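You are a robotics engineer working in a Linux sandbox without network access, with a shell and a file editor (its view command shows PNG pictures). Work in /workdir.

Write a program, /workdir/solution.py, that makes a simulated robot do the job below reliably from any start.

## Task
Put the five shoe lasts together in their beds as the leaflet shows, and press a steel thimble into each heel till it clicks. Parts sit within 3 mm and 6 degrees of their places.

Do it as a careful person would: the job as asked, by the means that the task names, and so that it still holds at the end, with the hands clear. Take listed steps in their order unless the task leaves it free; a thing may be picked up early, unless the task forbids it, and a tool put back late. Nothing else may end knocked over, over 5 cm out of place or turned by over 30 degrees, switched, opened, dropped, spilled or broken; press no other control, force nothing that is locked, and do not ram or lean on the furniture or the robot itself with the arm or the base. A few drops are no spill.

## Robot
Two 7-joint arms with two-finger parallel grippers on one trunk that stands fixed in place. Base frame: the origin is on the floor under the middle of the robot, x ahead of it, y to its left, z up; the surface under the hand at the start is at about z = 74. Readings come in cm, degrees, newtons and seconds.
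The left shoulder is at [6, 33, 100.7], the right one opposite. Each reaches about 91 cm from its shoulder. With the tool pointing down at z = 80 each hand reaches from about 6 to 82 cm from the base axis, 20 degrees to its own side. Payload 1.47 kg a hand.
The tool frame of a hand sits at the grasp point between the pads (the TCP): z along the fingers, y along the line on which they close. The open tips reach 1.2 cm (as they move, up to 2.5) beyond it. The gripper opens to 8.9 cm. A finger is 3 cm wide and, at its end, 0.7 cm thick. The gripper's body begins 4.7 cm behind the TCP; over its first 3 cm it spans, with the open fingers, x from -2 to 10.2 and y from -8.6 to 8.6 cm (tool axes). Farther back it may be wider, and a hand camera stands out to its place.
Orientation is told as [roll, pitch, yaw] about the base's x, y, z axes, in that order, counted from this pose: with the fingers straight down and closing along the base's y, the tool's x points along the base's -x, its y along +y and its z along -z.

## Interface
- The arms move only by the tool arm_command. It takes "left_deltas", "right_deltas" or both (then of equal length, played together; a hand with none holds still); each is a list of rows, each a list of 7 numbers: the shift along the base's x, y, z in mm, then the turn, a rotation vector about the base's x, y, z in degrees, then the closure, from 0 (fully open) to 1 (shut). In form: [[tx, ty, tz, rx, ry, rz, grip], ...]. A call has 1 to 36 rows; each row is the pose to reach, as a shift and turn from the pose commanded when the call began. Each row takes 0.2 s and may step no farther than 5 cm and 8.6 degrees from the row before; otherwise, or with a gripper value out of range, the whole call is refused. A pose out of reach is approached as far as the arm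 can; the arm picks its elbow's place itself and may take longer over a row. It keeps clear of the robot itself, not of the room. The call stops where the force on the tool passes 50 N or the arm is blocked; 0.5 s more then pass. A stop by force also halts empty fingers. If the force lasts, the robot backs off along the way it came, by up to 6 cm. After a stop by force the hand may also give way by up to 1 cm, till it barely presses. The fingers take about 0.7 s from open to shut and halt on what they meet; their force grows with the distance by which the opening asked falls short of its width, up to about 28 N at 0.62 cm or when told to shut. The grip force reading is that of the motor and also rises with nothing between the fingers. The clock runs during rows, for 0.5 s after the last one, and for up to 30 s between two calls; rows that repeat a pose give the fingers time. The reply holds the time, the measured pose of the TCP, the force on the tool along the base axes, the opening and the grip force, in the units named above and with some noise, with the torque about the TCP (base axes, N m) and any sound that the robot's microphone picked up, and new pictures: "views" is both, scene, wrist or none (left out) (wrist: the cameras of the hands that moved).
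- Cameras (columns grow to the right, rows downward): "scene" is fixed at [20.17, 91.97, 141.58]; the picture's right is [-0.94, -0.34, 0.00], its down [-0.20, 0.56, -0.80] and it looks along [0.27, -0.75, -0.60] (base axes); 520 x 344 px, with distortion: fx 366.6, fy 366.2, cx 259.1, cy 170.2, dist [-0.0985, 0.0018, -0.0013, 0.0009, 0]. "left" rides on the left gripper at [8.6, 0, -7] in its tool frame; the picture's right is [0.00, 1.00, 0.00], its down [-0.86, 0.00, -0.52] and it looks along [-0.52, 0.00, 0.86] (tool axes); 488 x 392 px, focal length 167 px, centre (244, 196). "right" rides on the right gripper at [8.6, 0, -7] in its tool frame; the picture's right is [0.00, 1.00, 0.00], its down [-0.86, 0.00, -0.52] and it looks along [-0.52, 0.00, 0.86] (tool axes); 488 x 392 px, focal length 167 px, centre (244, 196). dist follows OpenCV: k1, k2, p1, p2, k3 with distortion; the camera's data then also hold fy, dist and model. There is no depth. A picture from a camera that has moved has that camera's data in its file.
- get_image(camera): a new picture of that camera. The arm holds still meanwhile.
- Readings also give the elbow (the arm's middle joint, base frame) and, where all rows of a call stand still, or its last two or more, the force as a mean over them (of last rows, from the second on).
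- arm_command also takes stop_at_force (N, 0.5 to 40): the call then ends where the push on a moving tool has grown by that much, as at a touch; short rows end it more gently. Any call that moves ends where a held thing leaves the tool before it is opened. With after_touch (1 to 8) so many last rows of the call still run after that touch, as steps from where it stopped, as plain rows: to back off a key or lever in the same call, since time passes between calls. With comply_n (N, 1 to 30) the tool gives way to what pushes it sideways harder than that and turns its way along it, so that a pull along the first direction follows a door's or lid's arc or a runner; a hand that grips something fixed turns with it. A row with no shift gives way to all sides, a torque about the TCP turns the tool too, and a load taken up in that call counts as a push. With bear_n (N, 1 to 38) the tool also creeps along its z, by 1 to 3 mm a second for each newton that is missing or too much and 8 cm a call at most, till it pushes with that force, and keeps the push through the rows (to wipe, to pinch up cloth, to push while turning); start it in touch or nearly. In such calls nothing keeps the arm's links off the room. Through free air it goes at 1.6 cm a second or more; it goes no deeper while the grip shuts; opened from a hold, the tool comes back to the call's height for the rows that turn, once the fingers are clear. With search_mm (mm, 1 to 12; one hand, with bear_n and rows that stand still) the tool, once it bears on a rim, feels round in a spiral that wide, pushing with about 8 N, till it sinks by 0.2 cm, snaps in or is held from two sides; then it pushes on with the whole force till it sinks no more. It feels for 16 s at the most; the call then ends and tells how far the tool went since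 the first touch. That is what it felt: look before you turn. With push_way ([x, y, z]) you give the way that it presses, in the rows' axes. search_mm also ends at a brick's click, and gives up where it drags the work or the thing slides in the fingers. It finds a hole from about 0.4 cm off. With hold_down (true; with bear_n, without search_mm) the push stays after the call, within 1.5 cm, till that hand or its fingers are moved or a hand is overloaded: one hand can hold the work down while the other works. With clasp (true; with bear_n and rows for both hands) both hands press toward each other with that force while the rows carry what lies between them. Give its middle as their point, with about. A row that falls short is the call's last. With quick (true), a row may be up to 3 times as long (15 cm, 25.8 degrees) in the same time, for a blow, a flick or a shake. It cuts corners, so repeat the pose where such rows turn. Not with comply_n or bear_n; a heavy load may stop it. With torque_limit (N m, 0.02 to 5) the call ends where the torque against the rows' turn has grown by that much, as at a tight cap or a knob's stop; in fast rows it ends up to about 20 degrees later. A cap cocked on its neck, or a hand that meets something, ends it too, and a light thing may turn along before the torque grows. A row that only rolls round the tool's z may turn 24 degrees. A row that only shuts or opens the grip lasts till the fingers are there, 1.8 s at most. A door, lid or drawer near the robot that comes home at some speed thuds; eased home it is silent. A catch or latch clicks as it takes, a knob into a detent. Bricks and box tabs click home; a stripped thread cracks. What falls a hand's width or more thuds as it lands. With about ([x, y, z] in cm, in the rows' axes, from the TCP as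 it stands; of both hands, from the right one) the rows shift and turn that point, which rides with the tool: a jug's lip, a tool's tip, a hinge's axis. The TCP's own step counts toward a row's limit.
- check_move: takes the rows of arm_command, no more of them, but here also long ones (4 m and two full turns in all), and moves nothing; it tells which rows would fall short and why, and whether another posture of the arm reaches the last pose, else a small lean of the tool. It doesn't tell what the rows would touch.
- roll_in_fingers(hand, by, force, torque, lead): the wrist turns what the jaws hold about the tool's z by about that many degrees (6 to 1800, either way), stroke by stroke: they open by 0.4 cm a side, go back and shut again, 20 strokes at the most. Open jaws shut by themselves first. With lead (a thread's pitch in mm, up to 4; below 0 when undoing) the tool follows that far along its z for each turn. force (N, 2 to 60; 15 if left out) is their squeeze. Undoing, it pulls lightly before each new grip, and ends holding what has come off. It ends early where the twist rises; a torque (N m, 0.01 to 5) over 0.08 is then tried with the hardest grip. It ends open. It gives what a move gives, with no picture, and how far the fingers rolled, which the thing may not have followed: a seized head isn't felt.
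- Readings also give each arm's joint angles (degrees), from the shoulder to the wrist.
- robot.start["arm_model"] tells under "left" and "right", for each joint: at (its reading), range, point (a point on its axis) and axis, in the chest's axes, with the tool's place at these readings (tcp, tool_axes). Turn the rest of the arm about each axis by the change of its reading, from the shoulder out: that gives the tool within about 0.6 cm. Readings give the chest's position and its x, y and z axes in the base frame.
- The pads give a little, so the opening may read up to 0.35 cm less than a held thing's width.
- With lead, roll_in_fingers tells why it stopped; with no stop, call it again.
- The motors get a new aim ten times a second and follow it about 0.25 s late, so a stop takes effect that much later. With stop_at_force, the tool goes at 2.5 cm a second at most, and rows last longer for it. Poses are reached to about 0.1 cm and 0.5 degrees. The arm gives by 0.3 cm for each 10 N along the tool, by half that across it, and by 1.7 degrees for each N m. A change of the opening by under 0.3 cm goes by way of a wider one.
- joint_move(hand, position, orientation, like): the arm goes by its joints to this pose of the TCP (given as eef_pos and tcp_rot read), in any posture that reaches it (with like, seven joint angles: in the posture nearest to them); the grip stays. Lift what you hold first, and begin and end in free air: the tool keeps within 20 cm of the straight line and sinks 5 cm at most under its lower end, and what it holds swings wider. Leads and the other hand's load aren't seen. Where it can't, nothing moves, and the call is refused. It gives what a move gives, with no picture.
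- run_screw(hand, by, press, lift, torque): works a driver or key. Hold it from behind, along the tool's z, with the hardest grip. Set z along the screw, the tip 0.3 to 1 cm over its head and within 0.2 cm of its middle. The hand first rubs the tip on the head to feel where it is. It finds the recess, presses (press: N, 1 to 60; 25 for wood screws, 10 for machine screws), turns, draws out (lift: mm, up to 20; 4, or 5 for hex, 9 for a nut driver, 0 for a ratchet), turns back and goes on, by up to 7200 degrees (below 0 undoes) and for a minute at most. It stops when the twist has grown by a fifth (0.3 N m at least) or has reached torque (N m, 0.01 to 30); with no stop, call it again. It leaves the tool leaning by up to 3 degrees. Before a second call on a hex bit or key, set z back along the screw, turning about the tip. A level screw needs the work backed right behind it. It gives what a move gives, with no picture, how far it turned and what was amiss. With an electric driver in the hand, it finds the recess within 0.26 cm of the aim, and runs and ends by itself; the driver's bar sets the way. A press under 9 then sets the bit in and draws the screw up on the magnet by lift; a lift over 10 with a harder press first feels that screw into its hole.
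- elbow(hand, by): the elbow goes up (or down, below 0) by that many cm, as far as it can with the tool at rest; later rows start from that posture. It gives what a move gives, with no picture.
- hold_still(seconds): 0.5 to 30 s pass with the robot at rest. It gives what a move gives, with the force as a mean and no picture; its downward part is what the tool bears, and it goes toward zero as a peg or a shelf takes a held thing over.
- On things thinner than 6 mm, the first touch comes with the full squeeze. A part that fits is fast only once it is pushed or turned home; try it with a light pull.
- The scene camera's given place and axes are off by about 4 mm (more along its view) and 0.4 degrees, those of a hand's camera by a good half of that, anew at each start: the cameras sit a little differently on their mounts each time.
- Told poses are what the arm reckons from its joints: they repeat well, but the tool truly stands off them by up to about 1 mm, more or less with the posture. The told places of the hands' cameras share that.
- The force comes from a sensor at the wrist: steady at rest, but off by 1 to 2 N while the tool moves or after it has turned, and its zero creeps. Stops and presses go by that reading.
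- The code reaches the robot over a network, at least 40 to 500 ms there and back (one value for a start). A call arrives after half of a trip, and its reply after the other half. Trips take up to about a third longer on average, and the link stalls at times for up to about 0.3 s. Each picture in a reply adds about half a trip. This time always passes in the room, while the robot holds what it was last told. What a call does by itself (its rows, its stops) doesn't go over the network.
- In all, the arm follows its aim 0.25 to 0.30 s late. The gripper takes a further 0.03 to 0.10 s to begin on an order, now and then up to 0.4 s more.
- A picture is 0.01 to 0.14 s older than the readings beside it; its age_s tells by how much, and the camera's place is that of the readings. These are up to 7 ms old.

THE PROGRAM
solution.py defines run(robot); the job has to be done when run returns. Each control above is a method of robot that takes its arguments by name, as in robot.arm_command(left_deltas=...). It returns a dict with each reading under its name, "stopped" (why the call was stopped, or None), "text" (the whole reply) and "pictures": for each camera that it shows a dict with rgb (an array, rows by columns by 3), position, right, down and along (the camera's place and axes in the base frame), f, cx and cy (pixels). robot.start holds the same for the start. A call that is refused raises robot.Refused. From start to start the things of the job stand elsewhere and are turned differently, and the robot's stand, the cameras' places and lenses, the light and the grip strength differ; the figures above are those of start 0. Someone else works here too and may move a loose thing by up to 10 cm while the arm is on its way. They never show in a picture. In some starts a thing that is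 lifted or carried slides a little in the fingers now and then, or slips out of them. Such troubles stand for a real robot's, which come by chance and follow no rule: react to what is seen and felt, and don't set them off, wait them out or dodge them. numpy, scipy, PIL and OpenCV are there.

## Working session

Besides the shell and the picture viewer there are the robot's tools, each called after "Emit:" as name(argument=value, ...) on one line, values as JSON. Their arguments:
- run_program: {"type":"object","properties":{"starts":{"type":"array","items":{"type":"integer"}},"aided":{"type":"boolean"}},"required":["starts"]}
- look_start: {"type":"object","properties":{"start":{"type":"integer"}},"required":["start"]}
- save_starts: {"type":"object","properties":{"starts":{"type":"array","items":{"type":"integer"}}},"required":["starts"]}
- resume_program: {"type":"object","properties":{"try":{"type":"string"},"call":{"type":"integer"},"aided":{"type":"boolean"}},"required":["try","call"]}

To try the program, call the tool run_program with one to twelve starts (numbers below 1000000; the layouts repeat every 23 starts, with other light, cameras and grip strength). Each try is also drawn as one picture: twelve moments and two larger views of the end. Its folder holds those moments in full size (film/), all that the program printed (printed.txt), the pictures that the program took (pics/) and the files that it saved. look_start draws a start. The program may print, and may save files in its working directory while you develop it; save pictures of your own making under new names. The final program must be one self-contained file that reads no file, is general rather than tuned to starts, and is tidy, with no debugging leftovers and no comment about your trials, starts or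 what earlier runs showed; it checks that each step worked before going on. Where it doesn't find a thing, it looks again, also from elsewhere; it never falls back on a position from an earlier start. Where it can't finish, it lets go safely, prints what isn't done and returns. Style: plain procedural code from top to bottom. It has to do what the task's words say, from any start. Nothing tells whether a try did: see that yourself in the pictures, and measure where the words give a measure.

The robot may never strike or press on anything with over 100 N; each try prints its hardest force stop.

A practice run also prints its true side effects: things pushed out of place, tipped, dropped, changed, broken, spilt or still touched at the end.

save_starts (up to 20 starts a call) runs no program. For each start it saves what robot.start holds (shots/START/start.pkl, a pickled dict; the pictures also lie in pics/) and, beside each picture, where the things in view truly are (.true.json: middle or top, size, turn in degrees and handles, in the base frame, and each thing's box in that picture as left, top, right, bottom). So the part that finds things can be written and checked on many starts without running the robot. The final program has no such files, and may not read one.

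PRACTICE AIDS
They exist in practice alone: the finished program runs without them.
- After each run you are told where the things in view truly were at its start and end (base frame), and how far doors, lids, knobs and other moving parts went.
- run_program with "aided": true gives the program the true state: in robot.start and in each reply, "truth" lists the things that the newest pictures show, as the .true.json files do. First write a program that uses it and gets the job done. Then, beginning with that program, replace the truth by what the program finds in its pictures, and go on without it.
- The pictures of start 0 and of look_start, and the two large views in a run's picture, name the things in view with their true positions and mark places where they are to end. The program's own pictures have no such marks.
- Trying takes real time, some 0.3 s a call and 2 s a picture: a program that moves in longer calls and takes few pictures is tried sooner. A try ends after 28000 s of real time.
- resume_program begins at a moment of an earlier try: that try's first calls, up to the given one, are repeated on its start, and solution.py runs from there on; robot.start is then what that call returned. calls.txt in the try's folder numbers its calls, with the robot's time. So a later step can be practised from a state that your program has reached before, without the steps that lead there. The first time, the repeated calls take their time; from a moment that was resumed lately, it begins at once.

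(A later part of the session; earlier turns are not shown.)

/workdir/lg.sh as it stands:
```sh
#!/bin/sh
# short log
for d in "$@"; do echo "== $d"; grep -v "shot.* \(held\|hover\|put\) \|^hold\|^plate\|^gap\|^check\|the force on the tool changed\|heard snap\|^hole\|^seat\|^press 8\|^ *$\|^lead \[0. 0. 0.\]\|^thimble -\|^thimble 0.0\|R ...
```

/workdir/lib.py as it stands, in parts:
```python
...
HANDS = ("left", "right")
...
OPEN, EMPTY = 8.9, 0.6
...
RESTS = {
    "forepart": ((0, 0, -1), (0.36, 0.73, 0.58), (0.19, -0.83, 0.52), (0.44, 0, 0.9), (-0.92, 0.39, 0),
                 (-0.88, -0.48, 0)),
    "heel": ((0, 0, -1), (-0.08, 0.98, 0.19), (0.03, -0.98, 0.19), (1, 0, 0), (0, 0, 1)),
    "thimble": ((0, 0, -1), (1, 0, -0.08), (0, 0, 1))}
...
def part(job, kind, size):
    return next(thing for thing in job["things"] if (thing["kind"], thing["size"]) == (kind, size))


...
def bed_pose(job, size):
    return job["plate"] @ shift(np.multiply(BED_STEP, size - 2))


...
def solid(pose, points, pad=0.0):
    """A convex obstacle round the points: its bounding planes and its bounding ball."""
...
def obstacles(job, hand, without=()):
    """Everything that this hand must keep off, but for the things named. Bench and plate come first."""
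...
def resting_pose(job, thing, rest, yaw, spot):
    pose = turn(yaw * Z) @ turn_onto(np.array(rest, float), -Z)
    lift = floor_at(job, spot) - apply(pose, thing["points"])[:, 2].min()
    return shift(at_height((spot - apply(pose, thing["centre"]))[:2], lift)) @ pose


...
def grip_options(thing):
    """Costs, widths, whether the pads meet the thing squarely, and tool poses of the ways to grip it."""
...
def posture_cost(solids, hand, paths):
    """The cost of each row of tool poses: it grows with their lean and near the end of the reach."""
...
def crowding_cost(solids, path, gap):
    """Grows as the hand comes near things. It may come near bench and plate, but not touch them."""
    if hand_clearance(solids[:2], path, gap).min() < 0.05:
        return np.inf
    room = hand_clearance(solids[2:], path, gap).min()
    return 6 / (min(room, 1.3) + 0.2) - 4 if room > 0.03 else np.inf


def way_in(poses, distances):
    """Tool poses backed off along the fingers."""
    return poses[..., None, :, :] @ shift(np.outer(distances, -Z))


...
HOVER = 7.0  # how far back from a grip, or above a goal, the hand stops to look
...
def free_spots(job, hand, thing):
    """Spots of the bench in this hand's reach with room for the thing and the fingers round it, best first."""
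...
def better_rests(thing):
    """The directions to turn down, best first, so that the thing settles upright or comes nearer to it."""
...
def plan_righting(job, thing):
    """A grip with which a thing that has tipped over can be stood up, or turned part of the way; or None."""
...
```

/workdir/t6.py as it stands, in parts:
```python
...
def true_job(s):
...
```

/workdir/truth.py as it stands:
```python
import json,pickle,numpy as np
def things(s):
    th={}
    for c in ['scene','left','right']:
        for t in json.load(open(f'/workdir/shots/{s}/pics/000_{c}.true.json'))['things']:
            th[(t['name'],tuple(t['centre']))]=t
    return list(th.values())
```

```bash
cd /workdir && ls -la runs/025_start0 runs/025_start2 runs/025_start16 | head -40; df -h . | tail -1; free -g | head -2; ./lg.sh 025_start16 | grep -v "^thimble\|^ends" | cut -c1-120 | awk '{k=$0; gsub(/[0-9.\-\[\] ]+/,"",k); if(k==p){n++} else {if(n)print "   ... x" n; n=0; print}; p=k}' | head -150
```

```text
runs/025_start0:
total 784
drwxr-xr-x  4 agent agent   4096 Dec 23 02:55 .
drwxr-xr-x 53 agent agent   4096 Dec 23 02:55 ..
drwxr-xr-x  2 agent agent 262144 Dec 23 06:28 .link
drwxr-xr-x  2 agent agent 135168 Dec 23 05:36 pics
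-rw-r--r--  1 agent agent 279449 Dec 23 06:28 printed.txt
-rw-r--r--  1 agent agent 102286 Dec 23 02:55 solution.py

runs/025_start16:
total 1475824
drwxr-xr-x  4 agent agent       4096 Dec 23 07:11 .
drwxr-xr-x 53 agent agent       4096 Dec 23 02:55 ..
-rw-r--r--  1 agent agent     160849 Jan  1  1970 calls.txt
drwxr-xr-x  2 agent agent       4096 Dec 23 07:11 film
-rw-r--r--  1 agent agent    1427056 Jan  1  1970 film.png
-rw-r--r--  1 agent agent        608 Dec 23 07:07 job.pkl
drwxr-xr-x  2 agent agent     180224 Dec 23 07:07 pics
-rw-r--r--  1 agent agent     241670 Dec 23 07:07 printed.txt
-rw-r--r--  1 agent agent 1509092244 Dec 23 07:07 shots.pkl
-rw-r--r--  1 agent agent     102286 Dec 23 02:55 solution.py

runs/025_start2:
total 708
drwxr-xr-x  4 agent agent   4096 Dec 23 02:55 .
drwxr-xr-x 53 agent agent   4096 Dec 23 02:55 ..
drwxr-xr-x  2 agent agent 262144 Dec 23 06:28 .link
drwxr-xr-x  2 agent agent 135168 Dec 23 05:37 pics
-rw-r--r--  1 agent agent 201451 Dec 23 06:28 printed.txt
-rw-r--r--  1 agent agent 102286 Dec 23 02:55 solution.py
/dev/vda        252G  9.2G   72G  12% /
               total        used        free      shared  buff/cache   available
Mem:               3           0           3           0           0           3
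== 025_start16
plan orange forepart 0.0, 'left', 8.5, 5.3,  [-0. -0. -1.] [-0.86  0.51  0.  ]
plan green forepart 3.96, 'left', 8.36, 5.16,  [ 0.  0. -1.] [ 0.31 -0.95  0.  ]
plan yellow forepart 10.55, 'left', 8.22, 5.02,  [ 0.3   0.17 -0.94] [-0.82 -0.46 -0.34]
plan red forepart 18.59, 'left', 7.94, 4.74,  [-0. -0. -1.] [ 1.   -0.06  0.  ]
HARNESS DROP red forepart 0.0 [45.67 36.63 86.22]
LOST red forepart [45.67 36.63 86.22]
   [136] shot 50 found red forepart est-true [-0.05 -0.06 -0.  ] yaw 22.6/23 tilt 0.0/0 [48.6, 37.1, 76.7]
plan red forepart 18.59, 'left', 7.94, 4.74,  [ 0. -0. -1.] [0.92 0.38 0.  ]
plan blue forepart 7.38, 'left', 8.64, 5.44,  [-0.  0. -1.] [0.99 0.15 0.  ]
HARNESS DROP blue forepart 1.0 [61.34 -4.37 85.88]
LOST blue forepart [61.34 -4.37 85.88]
   [180] shot 64 found blue forepart est-true [ 0.1  -0.04 -0.1 ] yaw -1.8/-2 tilt 9.3/9 [63.2, -5.4, 78.4]
plan blue forepart 20.98, 'right', 6.62, 4.62,  [ 0.17 -0.16 -0.97] [ 0.99 -0.01  0.17]
plan orange heel 0.36, 'right', 7.55, 4.35,  [-0.  0. -1.] [-0.09 -1.    0.  ]
HARNESS DROP orange heel 1.0 [54.96  3.06 86.29]
LOST orange heel [54.96  3.06 86.29]
   [223] shot 78 found orange heel est-true [-0.23 -0.06  0.38] yaw 0.5/79 tilt 93.9/96 [45.4, -1.1, 76.4]
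plan orange heel 79.22, 'left', 8.8, 5.6, 'direct': 'False'} [-0.5   0.09 -0.86] [-0.87  0.02  0.5 ]
staging 71.56 (array([53.03, 36.32, 76.04]), array([ 0.96, -0.28, -0.09]))
   [248] shot 85 found orange heel est-true [-0.03 -0.01  0.02] yaw -98.2/100 tilt 100.6/100 [55.4, 32.8, 75.8]
plan orange heel 51.05, 'left', 8.9, 6.45,  [-0.62  0.04 -0.79] [ 0.77 -0.15 -0.61]
staging 27.84 (array([64.19, 42.37, 74.  ]), array([0., 0., 1.]))
   [268] shot 90 staged orange heel est-true [ 0.01 -0.05  0.  ] yaw -0.1/0 tilt 0.0/0 [60.9, 42.5, 76.8]
plan orange heel 0.27, 'left', 7.55, 4.35,  [-0. -0. -1.] [ 1. -0.  0.]
plan green heel 4.16, 'right', 7.43, 4.23,  [ 0.16  0.06 -0.98] [0.93 0.33 0.17]
plan yellow heel 4.2, 'right', 7.32, 4.12,  [ 0.01 -0.17 -0.98] [-0.04  0.98 -0.17]
plan red heel 3.73, 'right', 7.78, 4.58,  [ 0.  0. -1.] [-0.78  0.62  0.  ]
HARNESS DROP red heel 0.0 [ 41.16 -36.74  85.02]
LOST red heel [ 41.16 -36.74  85.02]
   shot 114 found red heel lost
   ... x25
GUESS None
plan blue heel 4.14, 'right', 7.67, 4.47,  [ 0.04  0.17 -0.98] [0.21 0.96 0.17]
plan thimble 5.58, 'left', 2.8, 1.6,  [ 0.04 -0.17 -0.98] [ 0.25 -0.95  0.17]
HARNESS DROP thimble 0.6 [46.45 16.47 86.64]
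LOST thimble [46.45 16.47 86.64]
   shot 214 found red heel lost
plan thimble 2.07, 'left', 4.8, 1.6,  [-0.09 -0.15 -0.98] [-0.49 -0.85  0.17]
   ... x2
HARNESS DROP thimble 1.0 [53.68  2.97 89.38]
LOST thimble [53.68  2.97 89.38]
   shot 233 found red heel lost
   ... x12
plan thimble 0.0, 'right', 4.8, 1.6,  [ 0.  0. -1.] [ 0.71 -0.71  0.  ]
lead [0.15 0.   0.  ] [ 0.16 -0.    0.02] 0.02 [0.4, -0.4, 0.7]
   ... x10
press 14 [0.11 0.18 1.59] [-3.9, -1.9, 13.2]
   ... x2
   shot 306 found red heel lost
   ... x2
MOVED thimble
   shot 328 found red heel lost
   ... x22
GUESS [[-0.06  0.6  -0.8  50.36]
 [-0.05 -0.8  -0.6   4.68]
   ... x2
plan thimble 61.62, 'right', 4.6, 1.4, 'direct': 'False'} [ 0.6   0.13 -0.79] [-0.77 -0.16 -0.62]
   ... x3
plan thimble 74.57, 'right', 4.6, 1.4, 'square': 'False', 'direct': 'False'} [ 0.61  0.04 -0.79] [0.79 0.05 0.62]
ROUTE 0.16 [48.03 13.42 83.74] [41.31 13.26 82.64]
staging 37.57 (array([ 56.59, -32.58,  75.1 ]), array([0.02, 1.  , 0.08]))
HARNESS DROP thimble 0.6 [ 52.25 -12.93  85.13]
LOST thimble [ 52.25 -12.93  85.13]
MOVED thimble
   shot 404 found red heel lost
   ... x5
MOVED thimble
   shot 435 found red heel lost
   ... x19
GUESS [[ 0.01  1.    0.08 48.81]
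 [-0.08  0.08 -0.99 -8.48]
   ... x2
plan thimble 47.16, 'right', 3.6, 1.6,  [-0.19  0.46 -0.87] [ 0.33 -0.8  -0.5 ]
NEIGHBOUR ['thimble']
MOVED thimble
   ... x1
   shot 496 found red heel lost
   ... x26
GUESS [[-0.07  0.57 -0.82 50.46]
 [-0.05 -0.82 -0.56  4.64]
   ... x2
plan thimble 44.14, 'left', 2.8, 1.6,  [ 0.65  0.45 -0.62] [0.51 0.35 0.79]
NO HOVER True
   shot 591 found red heel lost
   ... x2
MOVED thimble
   shot 613 found red heel lost
   ... x22
GUESS [[ 0.01 -1.    0.07 48.72]
 [ 0.08  0.07  0.99  2.18]
   ... x2
plan thimble 78.57, 'left', 2.8, 1.6, 'square': 'False', 'direct': 'False'} [ 0.06 -0.16 -0.98] [ 0.34 -0.93  0.17]
NO HOVER True
   shot 683 found red heel lost
   ... x25
GUESS [[ 0.01  0.98  0.17 48.98]
 [-0.08  0.18 -0.98 13.88]
   ... x2
plan thimble 73.26, 'right', 4.6, 1.4, 'square': 'False', 'direct': 'False'} [ 0.  0. -1.] [ 0.56 -0.83  0.  ]
NO HOVER True
   shot 775 found red heel lost
   ... x25
GUESS [[ -0.     1.    -0.04  68.12]
 [ -0.08  -0.04  -1.   -13.49]
   ... x2
ROOM thimble
plan thimble 101.99, 'right', 2.8, 1.6, 'square': 'False', 'direct': 'False'} [ 0.38  0.62 -0.69] [-0.1  -0.72 -0.69]
ROOM thimble
plan thimble 85.65, 'left', 2.8, 1.6, 'square': 'False', 'direct': 'False'} [-0.18 -0.5  -0.85] [-0.63 -0.61  0.49]
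ROOM thimble
plan thimble 25.58, 'right', 3.6, 1.6, 'square': 'False', 'direct': 'False'} [-0.05  0.34 -0.94] [-0.13  0.93  0.34]
NEIGHBOUR ['thimble']
MOVED thimble
   shot 869 found red heel lost
   ... x26
GUESS [[  0.08  -0.02   1.    65.8 ]
 [  0.     1.     0.02 -15.97]
   ... x2
ROOM thimble
plan thimble 25.45, 'right', 3.6, 1.6, 'square': 'False', 'direct': 'False'} [-0.06  0.34 -0.94] [-0.17  0.92  0.34]
staging 30.46 (array([ 47.59, -26.58,  75.1 ]), array([0.02, 1.  , 0.08]))
   shot 967 found red heel lost
   ... x1
plan thimble 46.51, 'left', 4.6, 1.4, 'direct': 'False'} [ 0.  0. -1.] [-0.06  1.    0.  ]
NO HOVER True
MOVED thimble
   shot 987 found red heel lost
   ... x25
GUESS [[-0.   -1.   -0.05 45.37]
 [ 0.08 -0.05  1.   59.45]
   ... x2
NO PLAN thimble
   shot 1078 found red heel lost
   ... x17
MOVED thimble
   shot 1145 found red heel lost
   ... x7
GUESS [[-0.02 -0.97 -0.25 45.41]
 [ 0.08 -0.25  0.97 59.47]
   ... x2
NO PLAN thimble
   shot 1169 found red heel lost
   ... x25
GUESS [[-0.02 -0.97 -0.25 45.42]
 [ 0.08 -0.25  0.97 59.44]
   ... x2
NO PLAN thimble
   shot 1260 found red heel lost
   ... x25
```

```bash
cd /workdir && cat > lg2.sh <<'EOF'
#!/bin/sh
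./lg.sh $1 | grep -v "^thimble\|^ends\|^ \[\|^staging\|^NO HOVER T" | cut -c1-${3:-110} | awk '{k=$0; gsub(/[0-9.\-\[\] ]+/,"",k); if(k==p){n++} else {if(n)print "   ... x" n; n=0; print}; p=k}' | head -${2:-100}
EOF
chmod +x lg2.sh; ./lg2.sh 025_start0 95; ./lg2.sh 025_start2 85
```

```text
== 025_start0
plan orange forepart 1.43, 'left', 8.5, 5.3,  [ 0.16 -0.06 -0.98] [-0.93  0.32 -0.17]
HARNESS DROP orange forepart 0.3 [63.53 35.31 85.99]
LOST orange forepart [63.53 35.31 85.99]
   [75] shot 29 found orange forepart est-true [-0.11  1.74  2.64] yaw 2.1/-65 tilt 75.0/127 [60.7, 30.8, 75.1
plan orange forepart 23.3, 'left', 8.5, 5.3,  [-0.01  0.72 -0.69] [-0.66 -0.53 -0.54]
   [87] shot 33 found orange forepart est-true [0.02 0.03 0.14] yaw 139.3/-65 tilt 125.8/127 [60.7, 30.8, 75.1
plan orange forepart 77.55, 'left', 8.5, 5.3, 'square': 'False', 'direct': 'False'} [-0.23 -0.66 -0.71] [ 0.62
PICK FAILED None 3.63
   [102] shot 38 found orange forepart est-true [0.02 0.05 0.18] yaw 130.8/-74 tilt 125.1/127 [61.1, 30.8, 75.
plan orange forepart 85.72, 'left', 8.5, 5.3, 'square': 'False', 'direct': 'False'} [-0.19 -0.79 -0.58] [-0.59
   [127] shot 45 found orange forepart est-true [ 0.   -0.1   0.08] yaw 14.6/171 tilt 127.3/127 [49.3, 36.9, 7
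plan orange forepart 53.74, 'left', 5.6, 2.4,  [ 0.28 -0.58 -0.77] [-0.9  -0.44  0.  ]
   [151] shot 52 found orange forepart est-true [ 0.05 -0.03  0.17] yaw 66.7/-137 tilt 126.9/127 [75.1, 35.4, 
plan orange forepart 55.43, 'left', 5.6, 2.4,  [ 0.58 -0.3  -0.76] [ 0.31  0.94 -0.13]
   [176] shot 59 found orange forepart est-true [-0.07 -0.05  0.05] yaw -86.8/-176 tilt 89.5/90 [71.0, 30.5, 7
plan orange forepart 28.98, 'left', 8.5, 5.3,  [-0.03  0.37 -0.93] [1.   0.08 0.  ]
   [204] shot 66 found orange forepart est-true [ 0.05 -0.05 -0.01] yaw 122.8/123 tilt 0.0/0 [75.4, 42.1, 76.7
plan orange forepart 1.39, 'left', 8.5, 5.3,  [ 0.09 -0.15 -0.98] [-0.53  0.83 -0.17]
plan green forepart 4.33, 'left', 8.36, 5.16,  [-0. -0. -1.] [ 0.53 -0.85  0.  ]
  [236] stop: [[59.87, 21.13, 84.87]] (left hand): the held thing left the tool; the commanded pose is now the
HARNESS DROP green forepart 1.0 [59.99 22.1  86.02]
LOST green forepart [59.99 22.1  86.02]
   [246] shot 79 found green forepart est-true [ 0.02 -0.01 -0.04] yaw -43.5/-43 tilt 0.0/0 [47.7, 44.0, 76.7]
plan green forepart 4.33, 'left', 8.36, 5.16,  [-0. -0. -1.] [ 0.73 -0.69 -0.  ]
plan yellow forepart 8.18, 'left', 7.02, 5.02,  [ 0.04 -0.17 -0.98] [ 0.25 -0.95  0.17]
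HARNESS DROP yellow forepart 0.0 [73.79 14.61 85.44]
LOST yellow forepart [73.79 14.61 85.44]
   [286] shot 92 found yellow forepart est-true [ 0.04 -0.01 -0.02] yaw -78.8/-79 tilt 0.0/0 [75.4, 15.4, 76.7
plan yellow forepart 32.26, 'left', 5.46, 4.26,  [ 0.03 -0.17 -0.98] [ 0.19 -0.97  0.17]
plan red forepart 2.89, 'left', 7.58, 5.58,  [ 0.17  0.03 -0.98] [0.97 0.19 0.17]
   ... x1
HARNESS DROP red forepart 1.0 [ 61.45 -11.75  86.27]
LOST red forepart [ 61.45 -11.75  86.27]
   [329] shot 107 found red forepart est-true [ 0.02 -0.01 -0.01] yaw -89.4/-89 tilt 0.0/0 [58.3, -12.2, 78.4]
plan red forepart 0.0, 'right', 8.78, 5.58,  [-0. -0. -1.] [ 0.01 -1.    0.  ]
plan blue forepart 8.18, 'left', 8.64, 5.44,  [-0. -0. -1.] [ 0.2  -0.98 -0.  ]
plan orange heel 16.46, 'right', 7.55, 4.35,  [ 0.12  0.32 -0.94] [-0.34 -0.88 -0.34]
HARNESS DROP orange heel 0.3 [ 78.96 -31.71  85.76]
LOST orange heel [ 78.96 -31.71  85.76]
   [391] shot 127 found orange heel est-true [-0.02 -0.06  0.08] yaw 95.3/-74 tilt 101.3/101 [77.5, -35.2, 76.
plan orange heel 41.31, 'right', 8.9, 6.45, 'direct': 'False'} [ 0.18 -0.03 -0.98] [0.98 0.1  0.17]
   [414] shot 134 found orange heel est-true [-0.04 -0.06  0.05] yaw 32.0/-138 tilt 101.7/101 [55.1, -32.7, 76
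plan orange heel 40.62, 'right', 8.9, 6.45, 'direct': 'False'} [-0.03 -0.02 -1.  ] [ 0.53 -0.85  0.  ]
   [436] shot 141 found orange heel est-true [ 0.03 -0.04  0.03] yaw 1.6/-168 tilt 100.1/101 [50.5, -37.2, 76.
plan orange heel 40.63, 'right', 8.9, 6.45, 'direct': 'False'} [-0.05 -0.   -1.  ] [-0.03  1.    0.  ]
   [458] shot 148 found orange heel est-true [-0.   -0.1   0.01] yaw 2.7/-167 tilt 100.4/101 [50.5, -37.3, 76.
plan orange heel 40.63, 'right', 8.9, 6.45, 'direct': 'False'} [-0.05 -0.   -1.  ] [-0.05  1.   -0.  ]
   [480] shot 155 found orange heel est-true [-0.05 -0.03 -0.01] yaw -177.2/13 tilt 100.5/101 [49.3, -30.8, 76
plan orange heel 40.77, 'right', 8.9, 6.45, 'direct': 'False'} [ 0.04  0.   -1.  ] [-0.05  1.    0.  ]
   [503] shot 162 found orange heel est-true [-0.06 -0.01  0.04] yaw 31.7/-138 tilt 101.8/101 [55.1, -32.8, 76
plan orange heel 40.62, 'right', 8.9, 6.45, 'direct': 'False'} [-0.03 -0.02 -1.  ] [ 0.53 -0.85  0.  ]
  [513] stop: [[51.86, -36.08, 82.92]] (right hand): the held thing left the tool; the commanded pose is now t
LOST orange heel [ 51.84 -36.11  82.99]
   [520] shot 168 found orange heel est-true [-0.01 -0.04 -0.04] yaw 127.3/-42 tilt 101.4/101 [55.2, -30.7, 76
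ROOM red heel
plan red heel 7.82, 'right', 8.9, 6.99, 'direct': 'False'} [ 0. -0. -1.] [0.12 0.99 0.  ]
   [536] shot 173 staged red heel est-true [-0.01  0.02  0.01] yaw 60.9/61 tilt 0.0/0 [51.9, -22.2, 76.8]
plan orange heel 45.57, 'right', 8.45, 6.45, 'direct': 'False'} [ 0.16  0.08 -0.98] [0.78 0.6  0.17]
   [558] shot 180 found orange heel est-true [-0.04 -0.1   0.04] yaw -178.0/12 tilt 100.6/101 [50.8, -35.4, 76
plan orange heel 40.61, 'right', 8.9, 6.45, 'direct': 'False'} [ 0.04  0.   -1.  ] [ 0.03 -1.   -0.  ]
   [580] shot 187 found orange heel est-true [ 0.   -0.04 -0.01] yaw -177.1/13 tilt 100.7/101 [50.7, -35.3, 76
plan orange heel 40.62, 'right', 8.9, 6.45, 'direct': 'False'} [ 0.04  0.   -1.  ] [ 0.05 -1.    0.  ]
   [602] shot 194 found orange heel est-true [ 0.02 -0.01  0.05] yaw 31.7/-138 tilt 101.8/101 [55.1, -31.4, 76
plan orange heel 52.29, 'right', 7.65, 6.45,  [-0.29  0.41 -0.87] [ 0.44 -0.75 -0.5 ]
   [627] shot 201 found orange heel est-true [0.02 0.07 0.  ] yaw 30.5/30 tilt 0.0/0 [78.8, -29.5, 76.8]
plan orange heel 2.12, 'right', 7.55, 4.35,  [ 0.15  0.09 -0.98] [0.85 0.5  0.17]
plan green heel 4.17, 'right', 7.43, 4.23,  [-0.15 -0.09 -0.98] [ 0.84  0.51 -0.17]
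ROUTE 0.01 [ 44.22 -25.27  79.91] [54.46 10.45 85.48]
plan yellow heel 4.24, 'right', 7.32, 4.12,  [-0.17  0.02 -0.98] [ 0.98 -0.12 -0.17]
plan red heel 0.03, 'right', 7.78, 4.58,  [ 0. -0. -1.] [0.49 0.87 0.  ]
plan blue heel 4.09, 'right', 7.67, 4.47,  [-0. -0. -1.] [ 0.15 -0.99  0.  ]
plan thimble 0.0, 'left', 4.8, 1.6,  [ 0.  0. -1.] [-0.71 -0.71  0.  ]
   ... x1
HARNESS DROP thimble 0.0 [40.19 26.3  85.96]
LOST thimble [40.19 26.3  85.96]
plan thimble 0.0, 'left', 4.8, 1.6,  [ 0.  0. -1.] [-0.26 -0.97  0.  ]
   ... x1
HARNESS DROP thimble 1.0 [53.67  2.99 89.31]
LOST thimble [53.67  2.99 89.31]
   [873] shot 282 found green forepart est-true [ 0.35 -0.18 -0.15] yaw -1.8/0 tilt 4.2/0 [61.4, 10.5, 77.9]
GUESS [[ 0.01 -1.    0.07 48.76]
plan green heel 6.18, 'right', 6.23, 4.23,  [ 0.17  0.   -0.98] [0.98 0.   0.17]
   [1052] shot 351 found green forepart est-true [ 0.07 -0.03 -0.07] yaw -0.7/0 tilt 0.8/0 [61.1, 10.4, 77.9]
   [1052] shot 351 found green heel est-true [-0.01  0.01  0.02] yaw -0.3/0 tilt 0.2/0 [54.1, 10.5, 78.0]
plan thimble 34.67, 'left', 4.8, 1.6,  [ 0.3  -0.54 -0.79] [-0.38  0.69 -0.62]
   [1071] shot 356 staged thimble est-true [0.   0.03 0.  ] yaw 60.0/46 tilt 0.0/0 [55.1, 31.9, 75.4]
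plan thimble 0.0, 'left', 4.8, 1.6,  [ 0.  0. -1.] [-0.5  -0.87  0.  ]
lead [0.15 0.   0.  ] [ 0.16 -0.07 -0.02] -0.02 [-0.1, -0.1, 0.3]
   ... x17
   [1194] shot 385 staged thimble est-true [ 0.01 -0.02  0.  ] yaw 90.0/75 tilt 0.0/0 [55.1, 31.7, 75.4]
MOVED thimble
GUESS [[-0.01 -0.99 -0.15 49.46]
plan thimble 0.0, 'left', 4.8, 1.6,  [ 0.  0. -1.] [ 0.71 -0.71  0.  ]
lead [0.15 0.   0.  ] [ 0.09 -0.02  0.01] 0.01 [0.1, 0.0, 0.3]
== 025_start2
plan orange forepart 0.0, 'left', 8.5, 5.3,  [-0. -0. -1.] [ 0.36 -0.93 -0.  ]
plan green forepart 5.1, 'left', 7.16, 5.16,  [ 0. -0. -1.] [0.99 0.16 0.  ]
HARNESS DROP green forepart 0.6 [59.25 12.48 84.87]
LOST green forepart [59.25 12.48 84.87]
   shot 36 found green forepart lost
   [130] shot 52 found green forepart est-true [0.05 0.03 0.09] yaw -11.0/168 tilt 160.4/159 [54.2, 1.8, 76.0]
plan green forepart 94.31, 'right', 7.58, 4.38,  [ 0.78 -0.14 -0.62] [-0.6   0.14 -0.79]
   [158] shot 59 found green forepart est-true [-0.04  0.01 -0.02] yaw -50.3/-50 tilt 0.0/0 [47.4, -24.2, 76.7
plan green forepart 5.14, 'right', 8.36, 5.16,  [ 0.11 -0.13 -0.98] [ 0.63 -0.76  0.17]
plan yellow forepart 6.54, 'left', 8.22, 5.02,  [ 0.14  0.1  -0.98] [-0.82 -0.55 -0.17]
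plan red forepart 13.12, 'left', 8.78, 5.58,  [-0.48  0.15 -0.87] [ 0.83 -0.26 -0.5 ]
HARNESS DROP red forepart 0.3 [49.81 19.09 86.01]
LOST red forepart [49.81 19.09 86.01]
   [222] shot 79 found red forepart est-true [-0.08 -0.08  0.12] yaw 138.8/-24 tilt 131.4/132 [51.6, 25.1, 75.
plan red forepart 73.29, 'left', 7.58, 5.58, 'square': 'False', 'direct': 'False'} [ 0.37  0.4  -0.84] [-0.86 
  [230] stop: [[50.6, 22.0, 81.23]] in row 3 (left hand): the held thing left the tool; the commanded pose is 
PICK FAILED None 5.08
   [239] shot 84 found red forepart est-true [-0.1  -0.06  0.15] yaw 143.5/-19 tilt 131.4/132 [51.7, 25.1, 75.
plan red forepart 72.91, 'left', 7.58, 5.58, 'square': 'False', 'direct': 'False'} [ 0.18  0.49 -0.85] [ 0.94 
   [264] shot 91 found red forepart est-true [-0.07 -0.08  0.17] yaw -82.2/76 tilt 129.0/129 [48.2, 31.8, 75.1
plan red forepart 73.25, 'left', 8.78, 5.58, 'square': 'False', 'direct': 'False'} [ 0.4  -0.45 -0.8 ] [ 0.39 
   [287] shot 98 found red forepart est-true [ 0.07 -0.12  0.2 ] yaw 32.9/-169 tilt 129.0/129 [52.9, 34.0, 75.
plan red forepart 70.74, 'left', 8.78, 5.58, 'square': 'False', 'direct': 'False'} [-0.1   0.51 -0.85] [0.98 0
   [311] shot 105 found red forepart est-true [ 0.08 -0.04  0.09] yaw -5.9/175 tilt 156.9/156 [53.1, 42.7, 74.
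plan red forepart 16.0, 'left', 8.78, 5.58,  [ 0.17 -0.03 -0.98] [ 0.98 -0.09  0.17]
   [335] shot 112 found red forepart est-true [0.07 0.01 0.16] yaw 134.7/-67 tilt 129.0/129 [50.0, 26.8, 75.1]
plan red forepart 70.8, 'left', 8.78, 5.58, 'square': 'False', 'direct': 'False'} [-0.48 -0.21 -0.85] [-0.4   
   [360] shot 119 found red forepart est-true [ 0.04 -0.11  0.21] yaw -25.5/141 tilt 142.3/142 [54.9, 26.9, 74
plan red forepart 27.73, 'right', 8.78, 5.58,  [-0.15  0.61 -0.78] [-0.81  0.37  0.45]
ROUTE 1.0 [53.53 25.26 81.85] [ 49.69 -29.38  87.63]
   ... x1
   [389] shot 126 found red forepart est-true [-0.06  0.04  0.17] yaw 151.0/-29 tilt 154.1/154 [41.4, -29.5, 7
plan red forepart 79.92, 'right', 6.74, 4.74,  [-0.69  0.38 -0.62] [-0.54  0.3   0.79]
   [416] shot 133 found red forepart est-true [-0.09  0.02 -0.  ] yaw -67.3/-67 tilt 0.0/0 [47.0, -29.5, 76.7]
plan red forepart 0.0, 'right', 8.78, 5.58,  [ 0.  0. -1.] [ 0.39 -0.92 -0.  ]
plan blue forepart 11.35, 'left', 8.64, 5.44,  [ 0.17  0.05 -0.98] [0.95 0.27 0.17]
plan orange heel 0.55, 'right', 7.55, 4.35,  [-0.  0. -1.] [0.13 0.99 0.  ]
plan green heel 4.16, 'right', 7.43, 4.23,  [-0.15  0.08 -0.98] [ 0.87 -0.46 -0.17]
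HARNESS DROP green heel 0.3 [ 66.84 -19.76  86.72]
LOST green heel [ 66.84 -19.76  86.72]
   [504] shot 162 found green heel est-true [-0.01 -0.08  0.07] yaw -110.6/82 tilt 100.9/101 [72.2, -30.1, 75.
plan green heel 43.52, 'right', 8.9, 6.18,  [ 0.33 -0.09 -0.94] [-0.88  0.34 -0.34]
   [530] shot 169 found green heel est-true [-0.05  0.02  0.02] yaw 28.1/28 tilt 0.0/0 [68.8, -38.9, 76.8]
plan green heel 4.16, 'right', 7.43, 4.23,  [ 0.15  0.08 -0.98] [-0.87 -0.46 -0.17]
plan yellow heel 40.75, 'right', 7.32, 4.12, 'direct': 'False'} [ 0.23  0.26 -0.94] [0.62 0.7  0.34]
HARNESS DROP yellow heel 0.3 [ 74.78 -13.32  85.15]
LOST yellow heel [ 74.78 -13.32  85.15]
   [572] shot 181 found yellow heel est-true [ 0.04 -0.06  0.01] yaw -99.7/100 tilt 99.4/100 [81.0, -20.1, 75.
plan yellow heel 46.3, 'right', 8.9, 5.91, 'direct': 'False'} [ 0.49 -0.12 -0.87] [ 0.86 -0.12  0.5 ]
   [597] shot 188 found yellow heel est-true [-0.02 -0.01  0.02] yaw 5.0/-155 tilt 100.3/100 [66.0, -31.5, 75.
plan yellow heel 40.08, 'right', 8.9, 5.91, 'direct': 'False'} [ 0.06  0.01 -1.  ] [ 0.09 -1.    0.  ]
   [619] shot 195 found yellow heel est-true [-0.06 -0.08 -0.  ] yaw 4.1/-156 tilt 100.0/100 [66.0, -31.3, 75.
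plan yellow heel 40.09, 'right', 8.9, 5.91, 'direct': 'False'} [ 0.06  0.   -1.  ] [-0.07  1.    0.  ]
   [641] shot 202 found yellow heel est-true [ 0.03 -0.03  0.01] yaw 4.9/-155 tilt 100.4/100 [65.9, -31.5, 75.
plan yellow heel 40.08, 'right', 8.9, 5.91, 'direct': 'False'} [ 0.06  0.01 -1.  ] [ 0.09 -1.   -0.  ]
   [663] shot 209 found yellow heel est-true [-0.05 -0.09  0.  ] yaw 4.2/-156 tilt 100.3/100 [66.0, -31.3, 75.
plan yellow heel 40.1, 'right', 8.9, 5.91, 'direct': 'False'} [ 0.07  0.   -1.  ] [-0.07  1.    0.  ]
   [685] shot 216 found yellow heel est-true [-0.07 -0.01 -0.01] yaw 5.0/-155 tilt 100.2/100 [66.0, -31.5, 75.
plan yellow heel 40.09, 'right', 8.9, 5.91, 'direct': 'False'} [ 0.06  0.01 -1.  ] [ 0.09 -1.    0.  ]
   [707] shot 223 found yellow heel est-true [-0.06 -0.07 -0.01] yaw 5.6/-154 tilt 100.9/100 [66.0, -31.3, 75.
plan yellow heel 40.1, 'right', 8.9, 5.91, 'direct': 'False'} [ 0.07  0.01 -1.  ] [ 0.1 -1.   0. ]
   [729] shot 230 found yellow heel est-true [-0.04 -0.08  0.01] yaw 4.3/-155 tilt 100.6/100 [66.0, -31.3, 75.
plan yellow heel 40.11, 'right', 8.9, 5.91, 'direct': 'False'} [ 0.07  0.01 -1.  ] [-0.08  1.    0.  ]
   [751] shot 237 found yellow heel est-true [-0.04 -0.08  0.01] yaw 5.9/-154 tilt 100.0/100 [66.0, -31.4, 75.
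plan yellow heel 40.09, 'right', 8.9, 5.91, 'direct': 'False'} [ 0.06  0.01 -1.  ] [-0.1   0.99 -0.  ]
   [773] shot 244 found yellow heel est-true [-0.05  0.01 -0.02] yaw 5.0/-155 tilt 100.4/100 [66.0, -31.5, 75.
plan yellow heel 40.1, 'right', 8.9, 5.91, 'direct': 'False'} [ 0.07  0.01 -1.  ] [ 0.09 -1.    0.  ]
   [795] shot 251 found yellow heel est-true [-0.02 -0.   -0.  ] yaw 4.4/-155 tilt 100.0/100 [66.0, -31.3, 75.
plan yellow heel 40.09, 'right', 8.9, 5.91, 'direct': 'False'} [ 0.06  0.   -1.  ] [ 0.08 -1.    0.  ]
   [817] shot 258 found yellow heel est-true [-0.07 -0.01  0.  ] yaw 5.8/-154 tilt 100.2/100 [66.0, -31.3, 75.
plan yellow heel 40.09, 'right', 8.9, 5.91, 'direct': 'False'} [ 0.06  0.01 -1.  ] [-0.1   0.99 -0.  ]
   [839] shot 265 found yellow heel est-true [-0.06 -0.04 -0.02] yaw 4.6/-155 tilt 100.4/100 [66.0, -31.4, 75.
plan yellow heel 40.09, 'right', 8.9, 5.91, 'direct': 'False'} [ 0.06  0.01 -1.  ] [-0.08  1.    0.  ]
   [861] shot 272 found yellow heel est-true [ 0.01 -0.01  0.01] yaw 5.0/-155 tilt 99.7/100 [65.9, -31.5, 75.7
plan red heel 10.8, 'right', 7.78, 4.58,  [-0.17 -0.02 -0.98] [ 0.98  0.1  -0.17]
HARNESS DROP red heel 1.0 [ 60.11 -16.82  86.5 ]
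LOST red heel [ 60.11 -16.82  86.5 ]
   [884] shot 279 found red heel est-true [-0.02 -0.02 -0.01] yaw -22.9/174 tilt 101.3/101 [58.3, -13.1, 77.6]
plan red heel 79.43, 'right', 6.8, 5.6, 'direct': 'False'} [ 0.24 -0.31 -0.92] [ 0.89 -0.32  0.34]
   [907] shot 286 found red heel est-true [-0.1  -0.04 -0.02] yaw -84.9/112 tilt 101.6/101 [52.8, -31.4, 75.9]
plan red heel 42.0, 'right', 8.9, 6.99, 'direct': 'False'} [ 0.01 -0.06 -1.  ] [1.   0.09 0.  ]
   [929] shot 293 found red heel est-true [-0.09 -0.    0.01] yaw -174.9/22 tilt 100.9/101 [46.9, -33.2, 75.9]
plan red heel 38.37, 'right', 8.9, 6.99,  [-0.1   0.49 -0.86] [ 0.04 -0.87 -0.5 ]
   [953] shot 300 found red heel est-true [-0.04 -0.09  0.03] yaw -151.2/-151 tilt 0.0/0 [52.7, -31.2, 76.8]
```

```bash
cd /workdir && rm -f runs/025_start16/shots.pkl; rm -rf runs/025_start0/.link runs/025_start2/.link; for d in runs/01[5-9]_* runs/02[0-4]_*; do n=$(grep -c "^plan" $d/printed.txt); echo "$d plans $n: $(awk '/^plan/{p=$2" "$3} /left the tool/{printf "[%s %s %s %s] ", p,$3,$4,$5} /^LOST/{printf "LOST "}' $d/printed.txt | sed "s/{'cost'://g" | cut -c1-220)"; done; cat t13.py
```

```text
runs/015_start5 plans 0: 
runs/016_start5 plans 0: [ stopped in row] [ row 2 (right] 
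runs/017_start5 plans 0: 
runs/018_start5 plans 0: 
runs/019_start0 plans 27: [red forepart [[62.08, -11.88, 92.26]]] LOST 
runs/019_start5 plans 31: 
runs/020_start0 plans 0: 
runs/021_start5 plans 0: 
runs/022_start5 plans 0: 
runs/023_start11 plans 29: 
runs/023_start16 plans 21: 
runs/023_start19 plans 19: 
runs/023_start20 plans 28: 
runs/023_start21 plans 33: [blue forepart [[71.57, 10.4, 87.77]]] LOST 
runs/023_start5 plans 32: [thimble  [[64.7, -2.31, 88.72]]] LOST 
runs/024_start11 plans 18: 
runs/024_start14 plans 18: 
runs/024_start18 plans 18: 
runs/024_start20 plans 18: 
runs/024_start21 plans 21: 
runs/024_start3 plans 19: LOST [yellow forepart [[69.12, 24.39, 83.63]]] [blue forepart [[68.78, 33.79, 86.58]]] LOST [yellow heel [[50.74, -18.23, 83.44]]] LOST 
from t6 import *
kind=sys.argv[1]
job=true_job(10);job['things']=[t for t in job['things'] if t['pose'] is not None]
for th in job['things']:
    if th['kind']!='thimble': th['pose']=bed_pose(job,th['size']);th['seated']=True
th=thimbles(job)[0] if kind=='thimble' else part(job,kind,3)
if kind=='forepart':
    for s in range(5): part(job,'heel',s)['pose']=None
th['seated']=False
rng=np.random.default_rng(1)
for r,rest in list(enumerate(RESTS[kind]))[1:]:
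    for k in range(6):
        spot=np.array([rng.uniform(42,80),rng.choice([-28,38]),76]);yaw=rng.uniform(0,360)
        th['pose']=resting_pose(job,th,rest,yaw,spot);t=time.time()
        goals=goals_of(job,th)
        p=plan_righting(job,th);how='right'
        if not p: p=plan_pick(job,th,goals);how='pick'
        out=''
        if p:
            hold=dict(hand=p['hand'],thing=th,grip=np.linalg.inv(p['pose'])@th['pose']);job['readings'][p['hand']+'_finger_gap']=p['width']
            t1=time.time();s=plan_staging(job,hold,goals,())
            out='%s c%.0f w%.1f sq%d lean%.0f roll%.0f -> %s  %.0fs+%.0fs'%(how,p['cost'],p['width'],p['square'],angle_between(p['pose'][:3,2],-Z),np.degrees(np.arcsin(p['pose'][2,1])),None if s is None else (-s[2,:3],round(tilt_of(s))),t1-t,time.time()-t1)
        print(kind,r,spot[:2],round(yaw),out,flush=True)
```

```bash
cd /workdir && cat > t28.py <<'EOF'
from t6 import *
job=true_job(2);job['things']=[t for t in job['things'] if t['pose'] is not None]
for th in job['things']:
    if th['kind']=='forepart' or th['name'] in('orange heel','green heel'): th['pose']=bed_pose(job,th['size']);th['seated']=True
th=part(job,'heel',0)
for r in (1,2):
    th['pose']=resting_pose(job,th,RESTS['heel'][r],5,np.array([66,-31.5,76.]))
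    print([s for h in HANDS for s in free_spots(job,h,th)[:2]],np.array(better_rests(th)))
    p=plan_righting(job,th);print(p and (p['cost'],p['pose'][:3,2]))
    c,w,sq,P=grip_options(th)
    own=[solid(th["pose"], piece) for piece in th["pieces"]]
    for i in np.flatnonzero(sq&(w>5.8)):
        path=way_in(P[i],(0,1,2,3.5,5,7));S=obstacles(job,'right',[th])
        print(P[i][:3,2],P[i][:3,0],posture_cost(S,'right',path[::5]),[round(crowding_cost(S+own,path,o),1) for o in np.minimum(w[i]+np.array([1.2,2,3.2]),OPEN)],crowding_cost(S,P[i][None],w[i])) if abs(P[i][2,2])<.8 else 0
EOF
timeout 500 python3 t28.py
```

```text
[array([55.5, 28.5, 76. ]), array([54. , 34.5, 76. ]), array([ 66. , -31.5,  76. ]), array([52.5, 27. , 76. ])] [[-0.    0.   -1.  ]
 [-0.01  0.18 -0.98]]
None
[ 0.17 -0.59 -0.79] [-0.1   0.78 -0.61] 10.151530070644394 [inf, inf, inf] inf
[-0.05  0.62 -0.79] [-0.19  0.77  0.61] 10.151530070644394 [np.float64(4.8), np.float64(4.8), np.float64(4.8)] 0.0
[ 0.19 -0.68 -0.7 ] [-0.07  0.71 -0.7 ] 14.176993079008987 [inf, inf, inf] inf
[-0.07  0.71 -0.7 ] [-0.19  0.68  0.7 ] inf [inf, inf, inf] 0.9478616067720687
[ 0.19 -0.77 -0.61] [-0.05  0.62 -0.79] 18.88114053048531 [inf, inf, inf] inf
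[-0.1   0.78 -0.61] [-0.17  0.59  0.79] inf [inf, inf, inf] 3.445098503418903
[-0.05  0.62 -0.79] [ 0.19 -0.77 -0.61] 10.151530070644394 [np.float64(4.8), np.float64(4.8), np.float64(4.8)] 0.0
[ 0.17 -0.59 -0.79] [ 0.1  -0.78  0.61] 10.151530070644394 [np.float64(4.5), np.float64(1.3), np.float64(0.5)] 0.22741924310292738
[-0.07  0.71 -0.7 ] [ 0.19 -0.68 -0.7 ] inf [inf, inf, inf] inf
[ 0.19 -0.68 -0.7 ] [ 0.07 -0.71  0.7 ] 14.176993079008987 [inf, inf, inf] inf
[-0.1   0.78 -0.61] [ 0.17 -0.59 -0.79] inf [inf, inf, inf] inf
[ 0.19 -0.77 -0.61] [ 0.05 -0.62  0.79] 18.88114053048531 [inf, inf, inf] inf
[array([55.5, 28.5, 76. ]), array([54. , 34.5, 76. ]), array([ 66. , -31.5,  76. ]), array([52.5, 27. , 76. ])] [[ 0.   -0.   -1.  ]
 [ 0.01 -0.18 -0.98]]
(np.float64(36.66820488710414), array([-0.09,  0.49, -0.87]))
[ 0.05 -0.61 -0.79] [-0.12  0.78 -0.62] 10.045245393589429 [inf, inf, inf] inf
[-0.1   0.61 -0.79] [-0.08  0.78  0.62] inf [np.float64(16.8), np.float64(16.8), np.float64(16.8)] 0.0
[ 0.07 -0.7  -0.71] [-0.11  0.7  -0.71] 14.078661087484058 [inf, inf, inf] inf
[-0.11  0.7  -0.71] [-0.07  0.7   0.71] inf [inf, inf, inf] 0.0
[ 0.08 -0.78 -0.62] [-0.1   0.61 -0.79] 18.79236823869967 [inf, inf, inf] inf
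[-0.12  0.78 -0.62] [-0.05  0.61  0.79] inf [inf, inf, inf] 21.776143760289997
[-0.1   0.61 -0.79] [ 0.08 -0.78 -0.62] inf [np.float64(16.8), np.float64(16.8), np.float64(16.8)] 0.0
[ 0.05 -0.61 -0.79] [ 0.12 -0.78  0.62] 10.045245393589429 [np.float64(4.6), np.float64(1.4), 0.0] 0.0
[-0.11  0.7  -0.71] [ 0.07 -0.7  -0.71] inf [inf, inf, inf] inf
[ 0.07 -0.7  -0.71] [ 0.11 -0.7   0.71] 14.078661087484058 [np.float64(12.6), np.float64(12.6), np.float64(12.6)] 12.616603047230853
[-0.12  0.78 -0.62] [ 0.05 -0.61 -0.79] inf [inf, inf, inf] inf
[ 0.08 -0.78 -0.62] [ 0.1  -0.61  0.79] 18.79236823869967 [inf, inf, inf] inf
```

```bash
cd /workdir && for d in 024_start3 024_start14 024_start21 024_start11 025_start2 025_start0 025_start5; do grep -A7 "^plan.*\(heel\|forepart\).*'square': 'False'" runs/$d/printed.txt | grep "^plan\|^hold\|^gap\|PICK\|^staging" | sed "s/{'cost': //; s/'hand': //; s/'opening': //; s/'width': //; s/'square.*}//" | cut -c1-130; done | head -90
```

```text
plan yellow heel 87.52, 'right', 6.84, 3.64,  [ 0.5   0.61 -0.62] [0.39 0.47 0.79]
gap 3.71 3.71
hold 0.63 [-1.1  -0.05  0.69] [-0.07  2.27  6.66] 3.71
staging 22.33 (array([ 54.44, -18.6 ,  74.  ]), array([0., 0., 1.]))
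plan orange forepart 110.91, 'left', 8.5, 5.3,  [ 0.51 -0.04 -0.86] [ 0.45 -0.83  0.31]
gap 4.65 4.03
PICK FAILED None 4.65
plan orange forepart 117.37, 'left', 8.5, 5.3,  [ 0.68 -0.23 -0.69] [-0.53  0.49 -0.69]
gap 5.4 5.21
hold 0.9 [-0.12  0.27  0.5 ] [ -4.62   4.86 -11.64] 5.21
staging 22.2 (array([60.54, 35.58, 74.  ]), array([0., 0., 1.]))
hold 0.77 [-0.07  0.07  0.18] [-0.61 -1.09  0.7 ] 5.15
plan yellow forepart 59.04, 'left', 8.22, 5.02,  [ 0.2  -0.46 -0.87] [ 0.35 -0.79  0.5 ]
gap 5.21 5.21
hold 0.89 [ 0.04  0.05 -0.07] [ 1.04  0.04 -2.72] 5.21
staging 9.24 (array([56.17, 48.95, 74.  ]), array([0., 0., 1.]))
hold 0.88 [ 0.01 -0.   -0.01] [-0.18  0.07 -0.09] 5.21
plan yellow forepart 50.17, 'left', 8.22, 5.02,  [ 0.14  0.31 -0.94] [-0.38 -0.86 -0.34]
gap 4.96 4.96
hold 0.89 [-0.02  0.05 -0.  ] [-0.13  0.1   0.09] 4.96
staging 7.56 (array([ 42.58, -20.09,  74.  ]), array([0., 0., 1.]))
plan red forepart 73.29, 'left', 7.58, 5.58,  [ 0.37  0.4  -0.84] [-0.86  0.49 -0.15]
gap 5.08 0.0
PICK FAILED None 5.08
plan red forepart 72.91, 'left', 7.58, 5.58,  [ 0.18  0.49 -0.85] [ 0.94 -0.33  0.  ]
gap 5.24 5.24
hold 0.86 [-0.01  0.01  0.02] [-0.18 -0.07 -0.4 ] 5.24
staging 66.3 (array([55.06, 35.76, 78.44]), array([-0.65, -0.31, -0.69]))
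hold 0.9 [-0.01 -0.01  0.08] [0.03 1.27 0.1 ] 5.24
plan red forepart 73.25, 'left', 8.78, 5.58,  [ 0.4  -0.45 -0.8 ] [ 0.39  0.87 -0.29]
gap 5.28 5.28
hold 0.93 [0.09 0.   0.25] [4.78 2.49 1.82] 5.28
staging 55.47 (array([50.97, 30.55, 79.6 ]), array([-0.64,  0.44, -0.64]))
hold 0.92 [ 0.07  0.13 -0.05] [-1.72  0.6  -1.54] 5.28
plan red forepart 70.74, 'left', 8.78, 5.58,  [-0.1   0.51 -0.85] [0.98 0.2  0.  ]
gap 5.24 5.08
hold 0.85 [ 0.3  -0.22  0.2 ] [-1.57  0.99  5.52] 5.08
staging 92.35 (array([46.25, 38.45, 78.14]), array([ 0.06,  0.88, -0.47]))
hold 0.88 [-0.02  0.05  0.03] [-3.72 -2.   -1.49] 5.08
plan red forepart 70.8, 'left', 8.78, 5.58,  [-0.48 -0.21 -0.85] [-0.4   0.92  0.  ]
gap 5.24 5.12
hold 0.83 [ 0.18 -0.21  0.13] [-1.34  1.94  6.04] 5.12
staging 91.31 (array([47.21, 26.83, 78.13]), array([ 0.48,  0.74, -0.47]))
hold 0.91 [-0.08  0.02  0.09] [-3.05 -5.23 -0.86] 5.08
plan orange forepart 77.55, 'left', 8.5, 5.3,  [-0.23 -0.66 -0.71] [ 0.62 -0.66  0.41]
PICK FAILED None 3.63
plan orange forepart 85.72, 'left', 8.5, 5.3,  [-0.19 -0.79 -0.58] [-0.59  0.56 -0.58]
gap 4.93 4.93
hold 0.63 [ 0.2  -0.11 -0.11] [-0.49 -1.49  0.09] 4.93
staging 77.97 (array([44.52, 33.01, 77.82]), array([ 0.06,  0.91, -0.42]))
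hold 0.96 [ 0.2  -0.01 -0.14] [-1.53  2.04  3.99] 4.93
plan green heel 71.24, 'right', 7.43, 4.23,  [ 0.69 -0.16 -0.71] [-0.69  0.16 -0.71]
gap 4.29 4.29
hold 0.55 [-0.04 -0.04  0.09] [ 0.22  0.48 -0.24] 4.29
staging 22.26 (array([ 53.07, -20.48,  74.  ]), array([0., 0., 1.]))
plan blue heel 93.5, 'right', 8.9, 6.72,  [ 0.47 -0.24 -0.85] [-0.82 -0.48 -0.31]
gap 7.49 7.36
hold 0.96 [-0.43  0.07  0.11] [-3.27 -4.59 -6.05] 7.36
staging 31.72 (array([ 65.37, -28.59,  74.49]), array([-0.04, -0.18,  0.98]))
```

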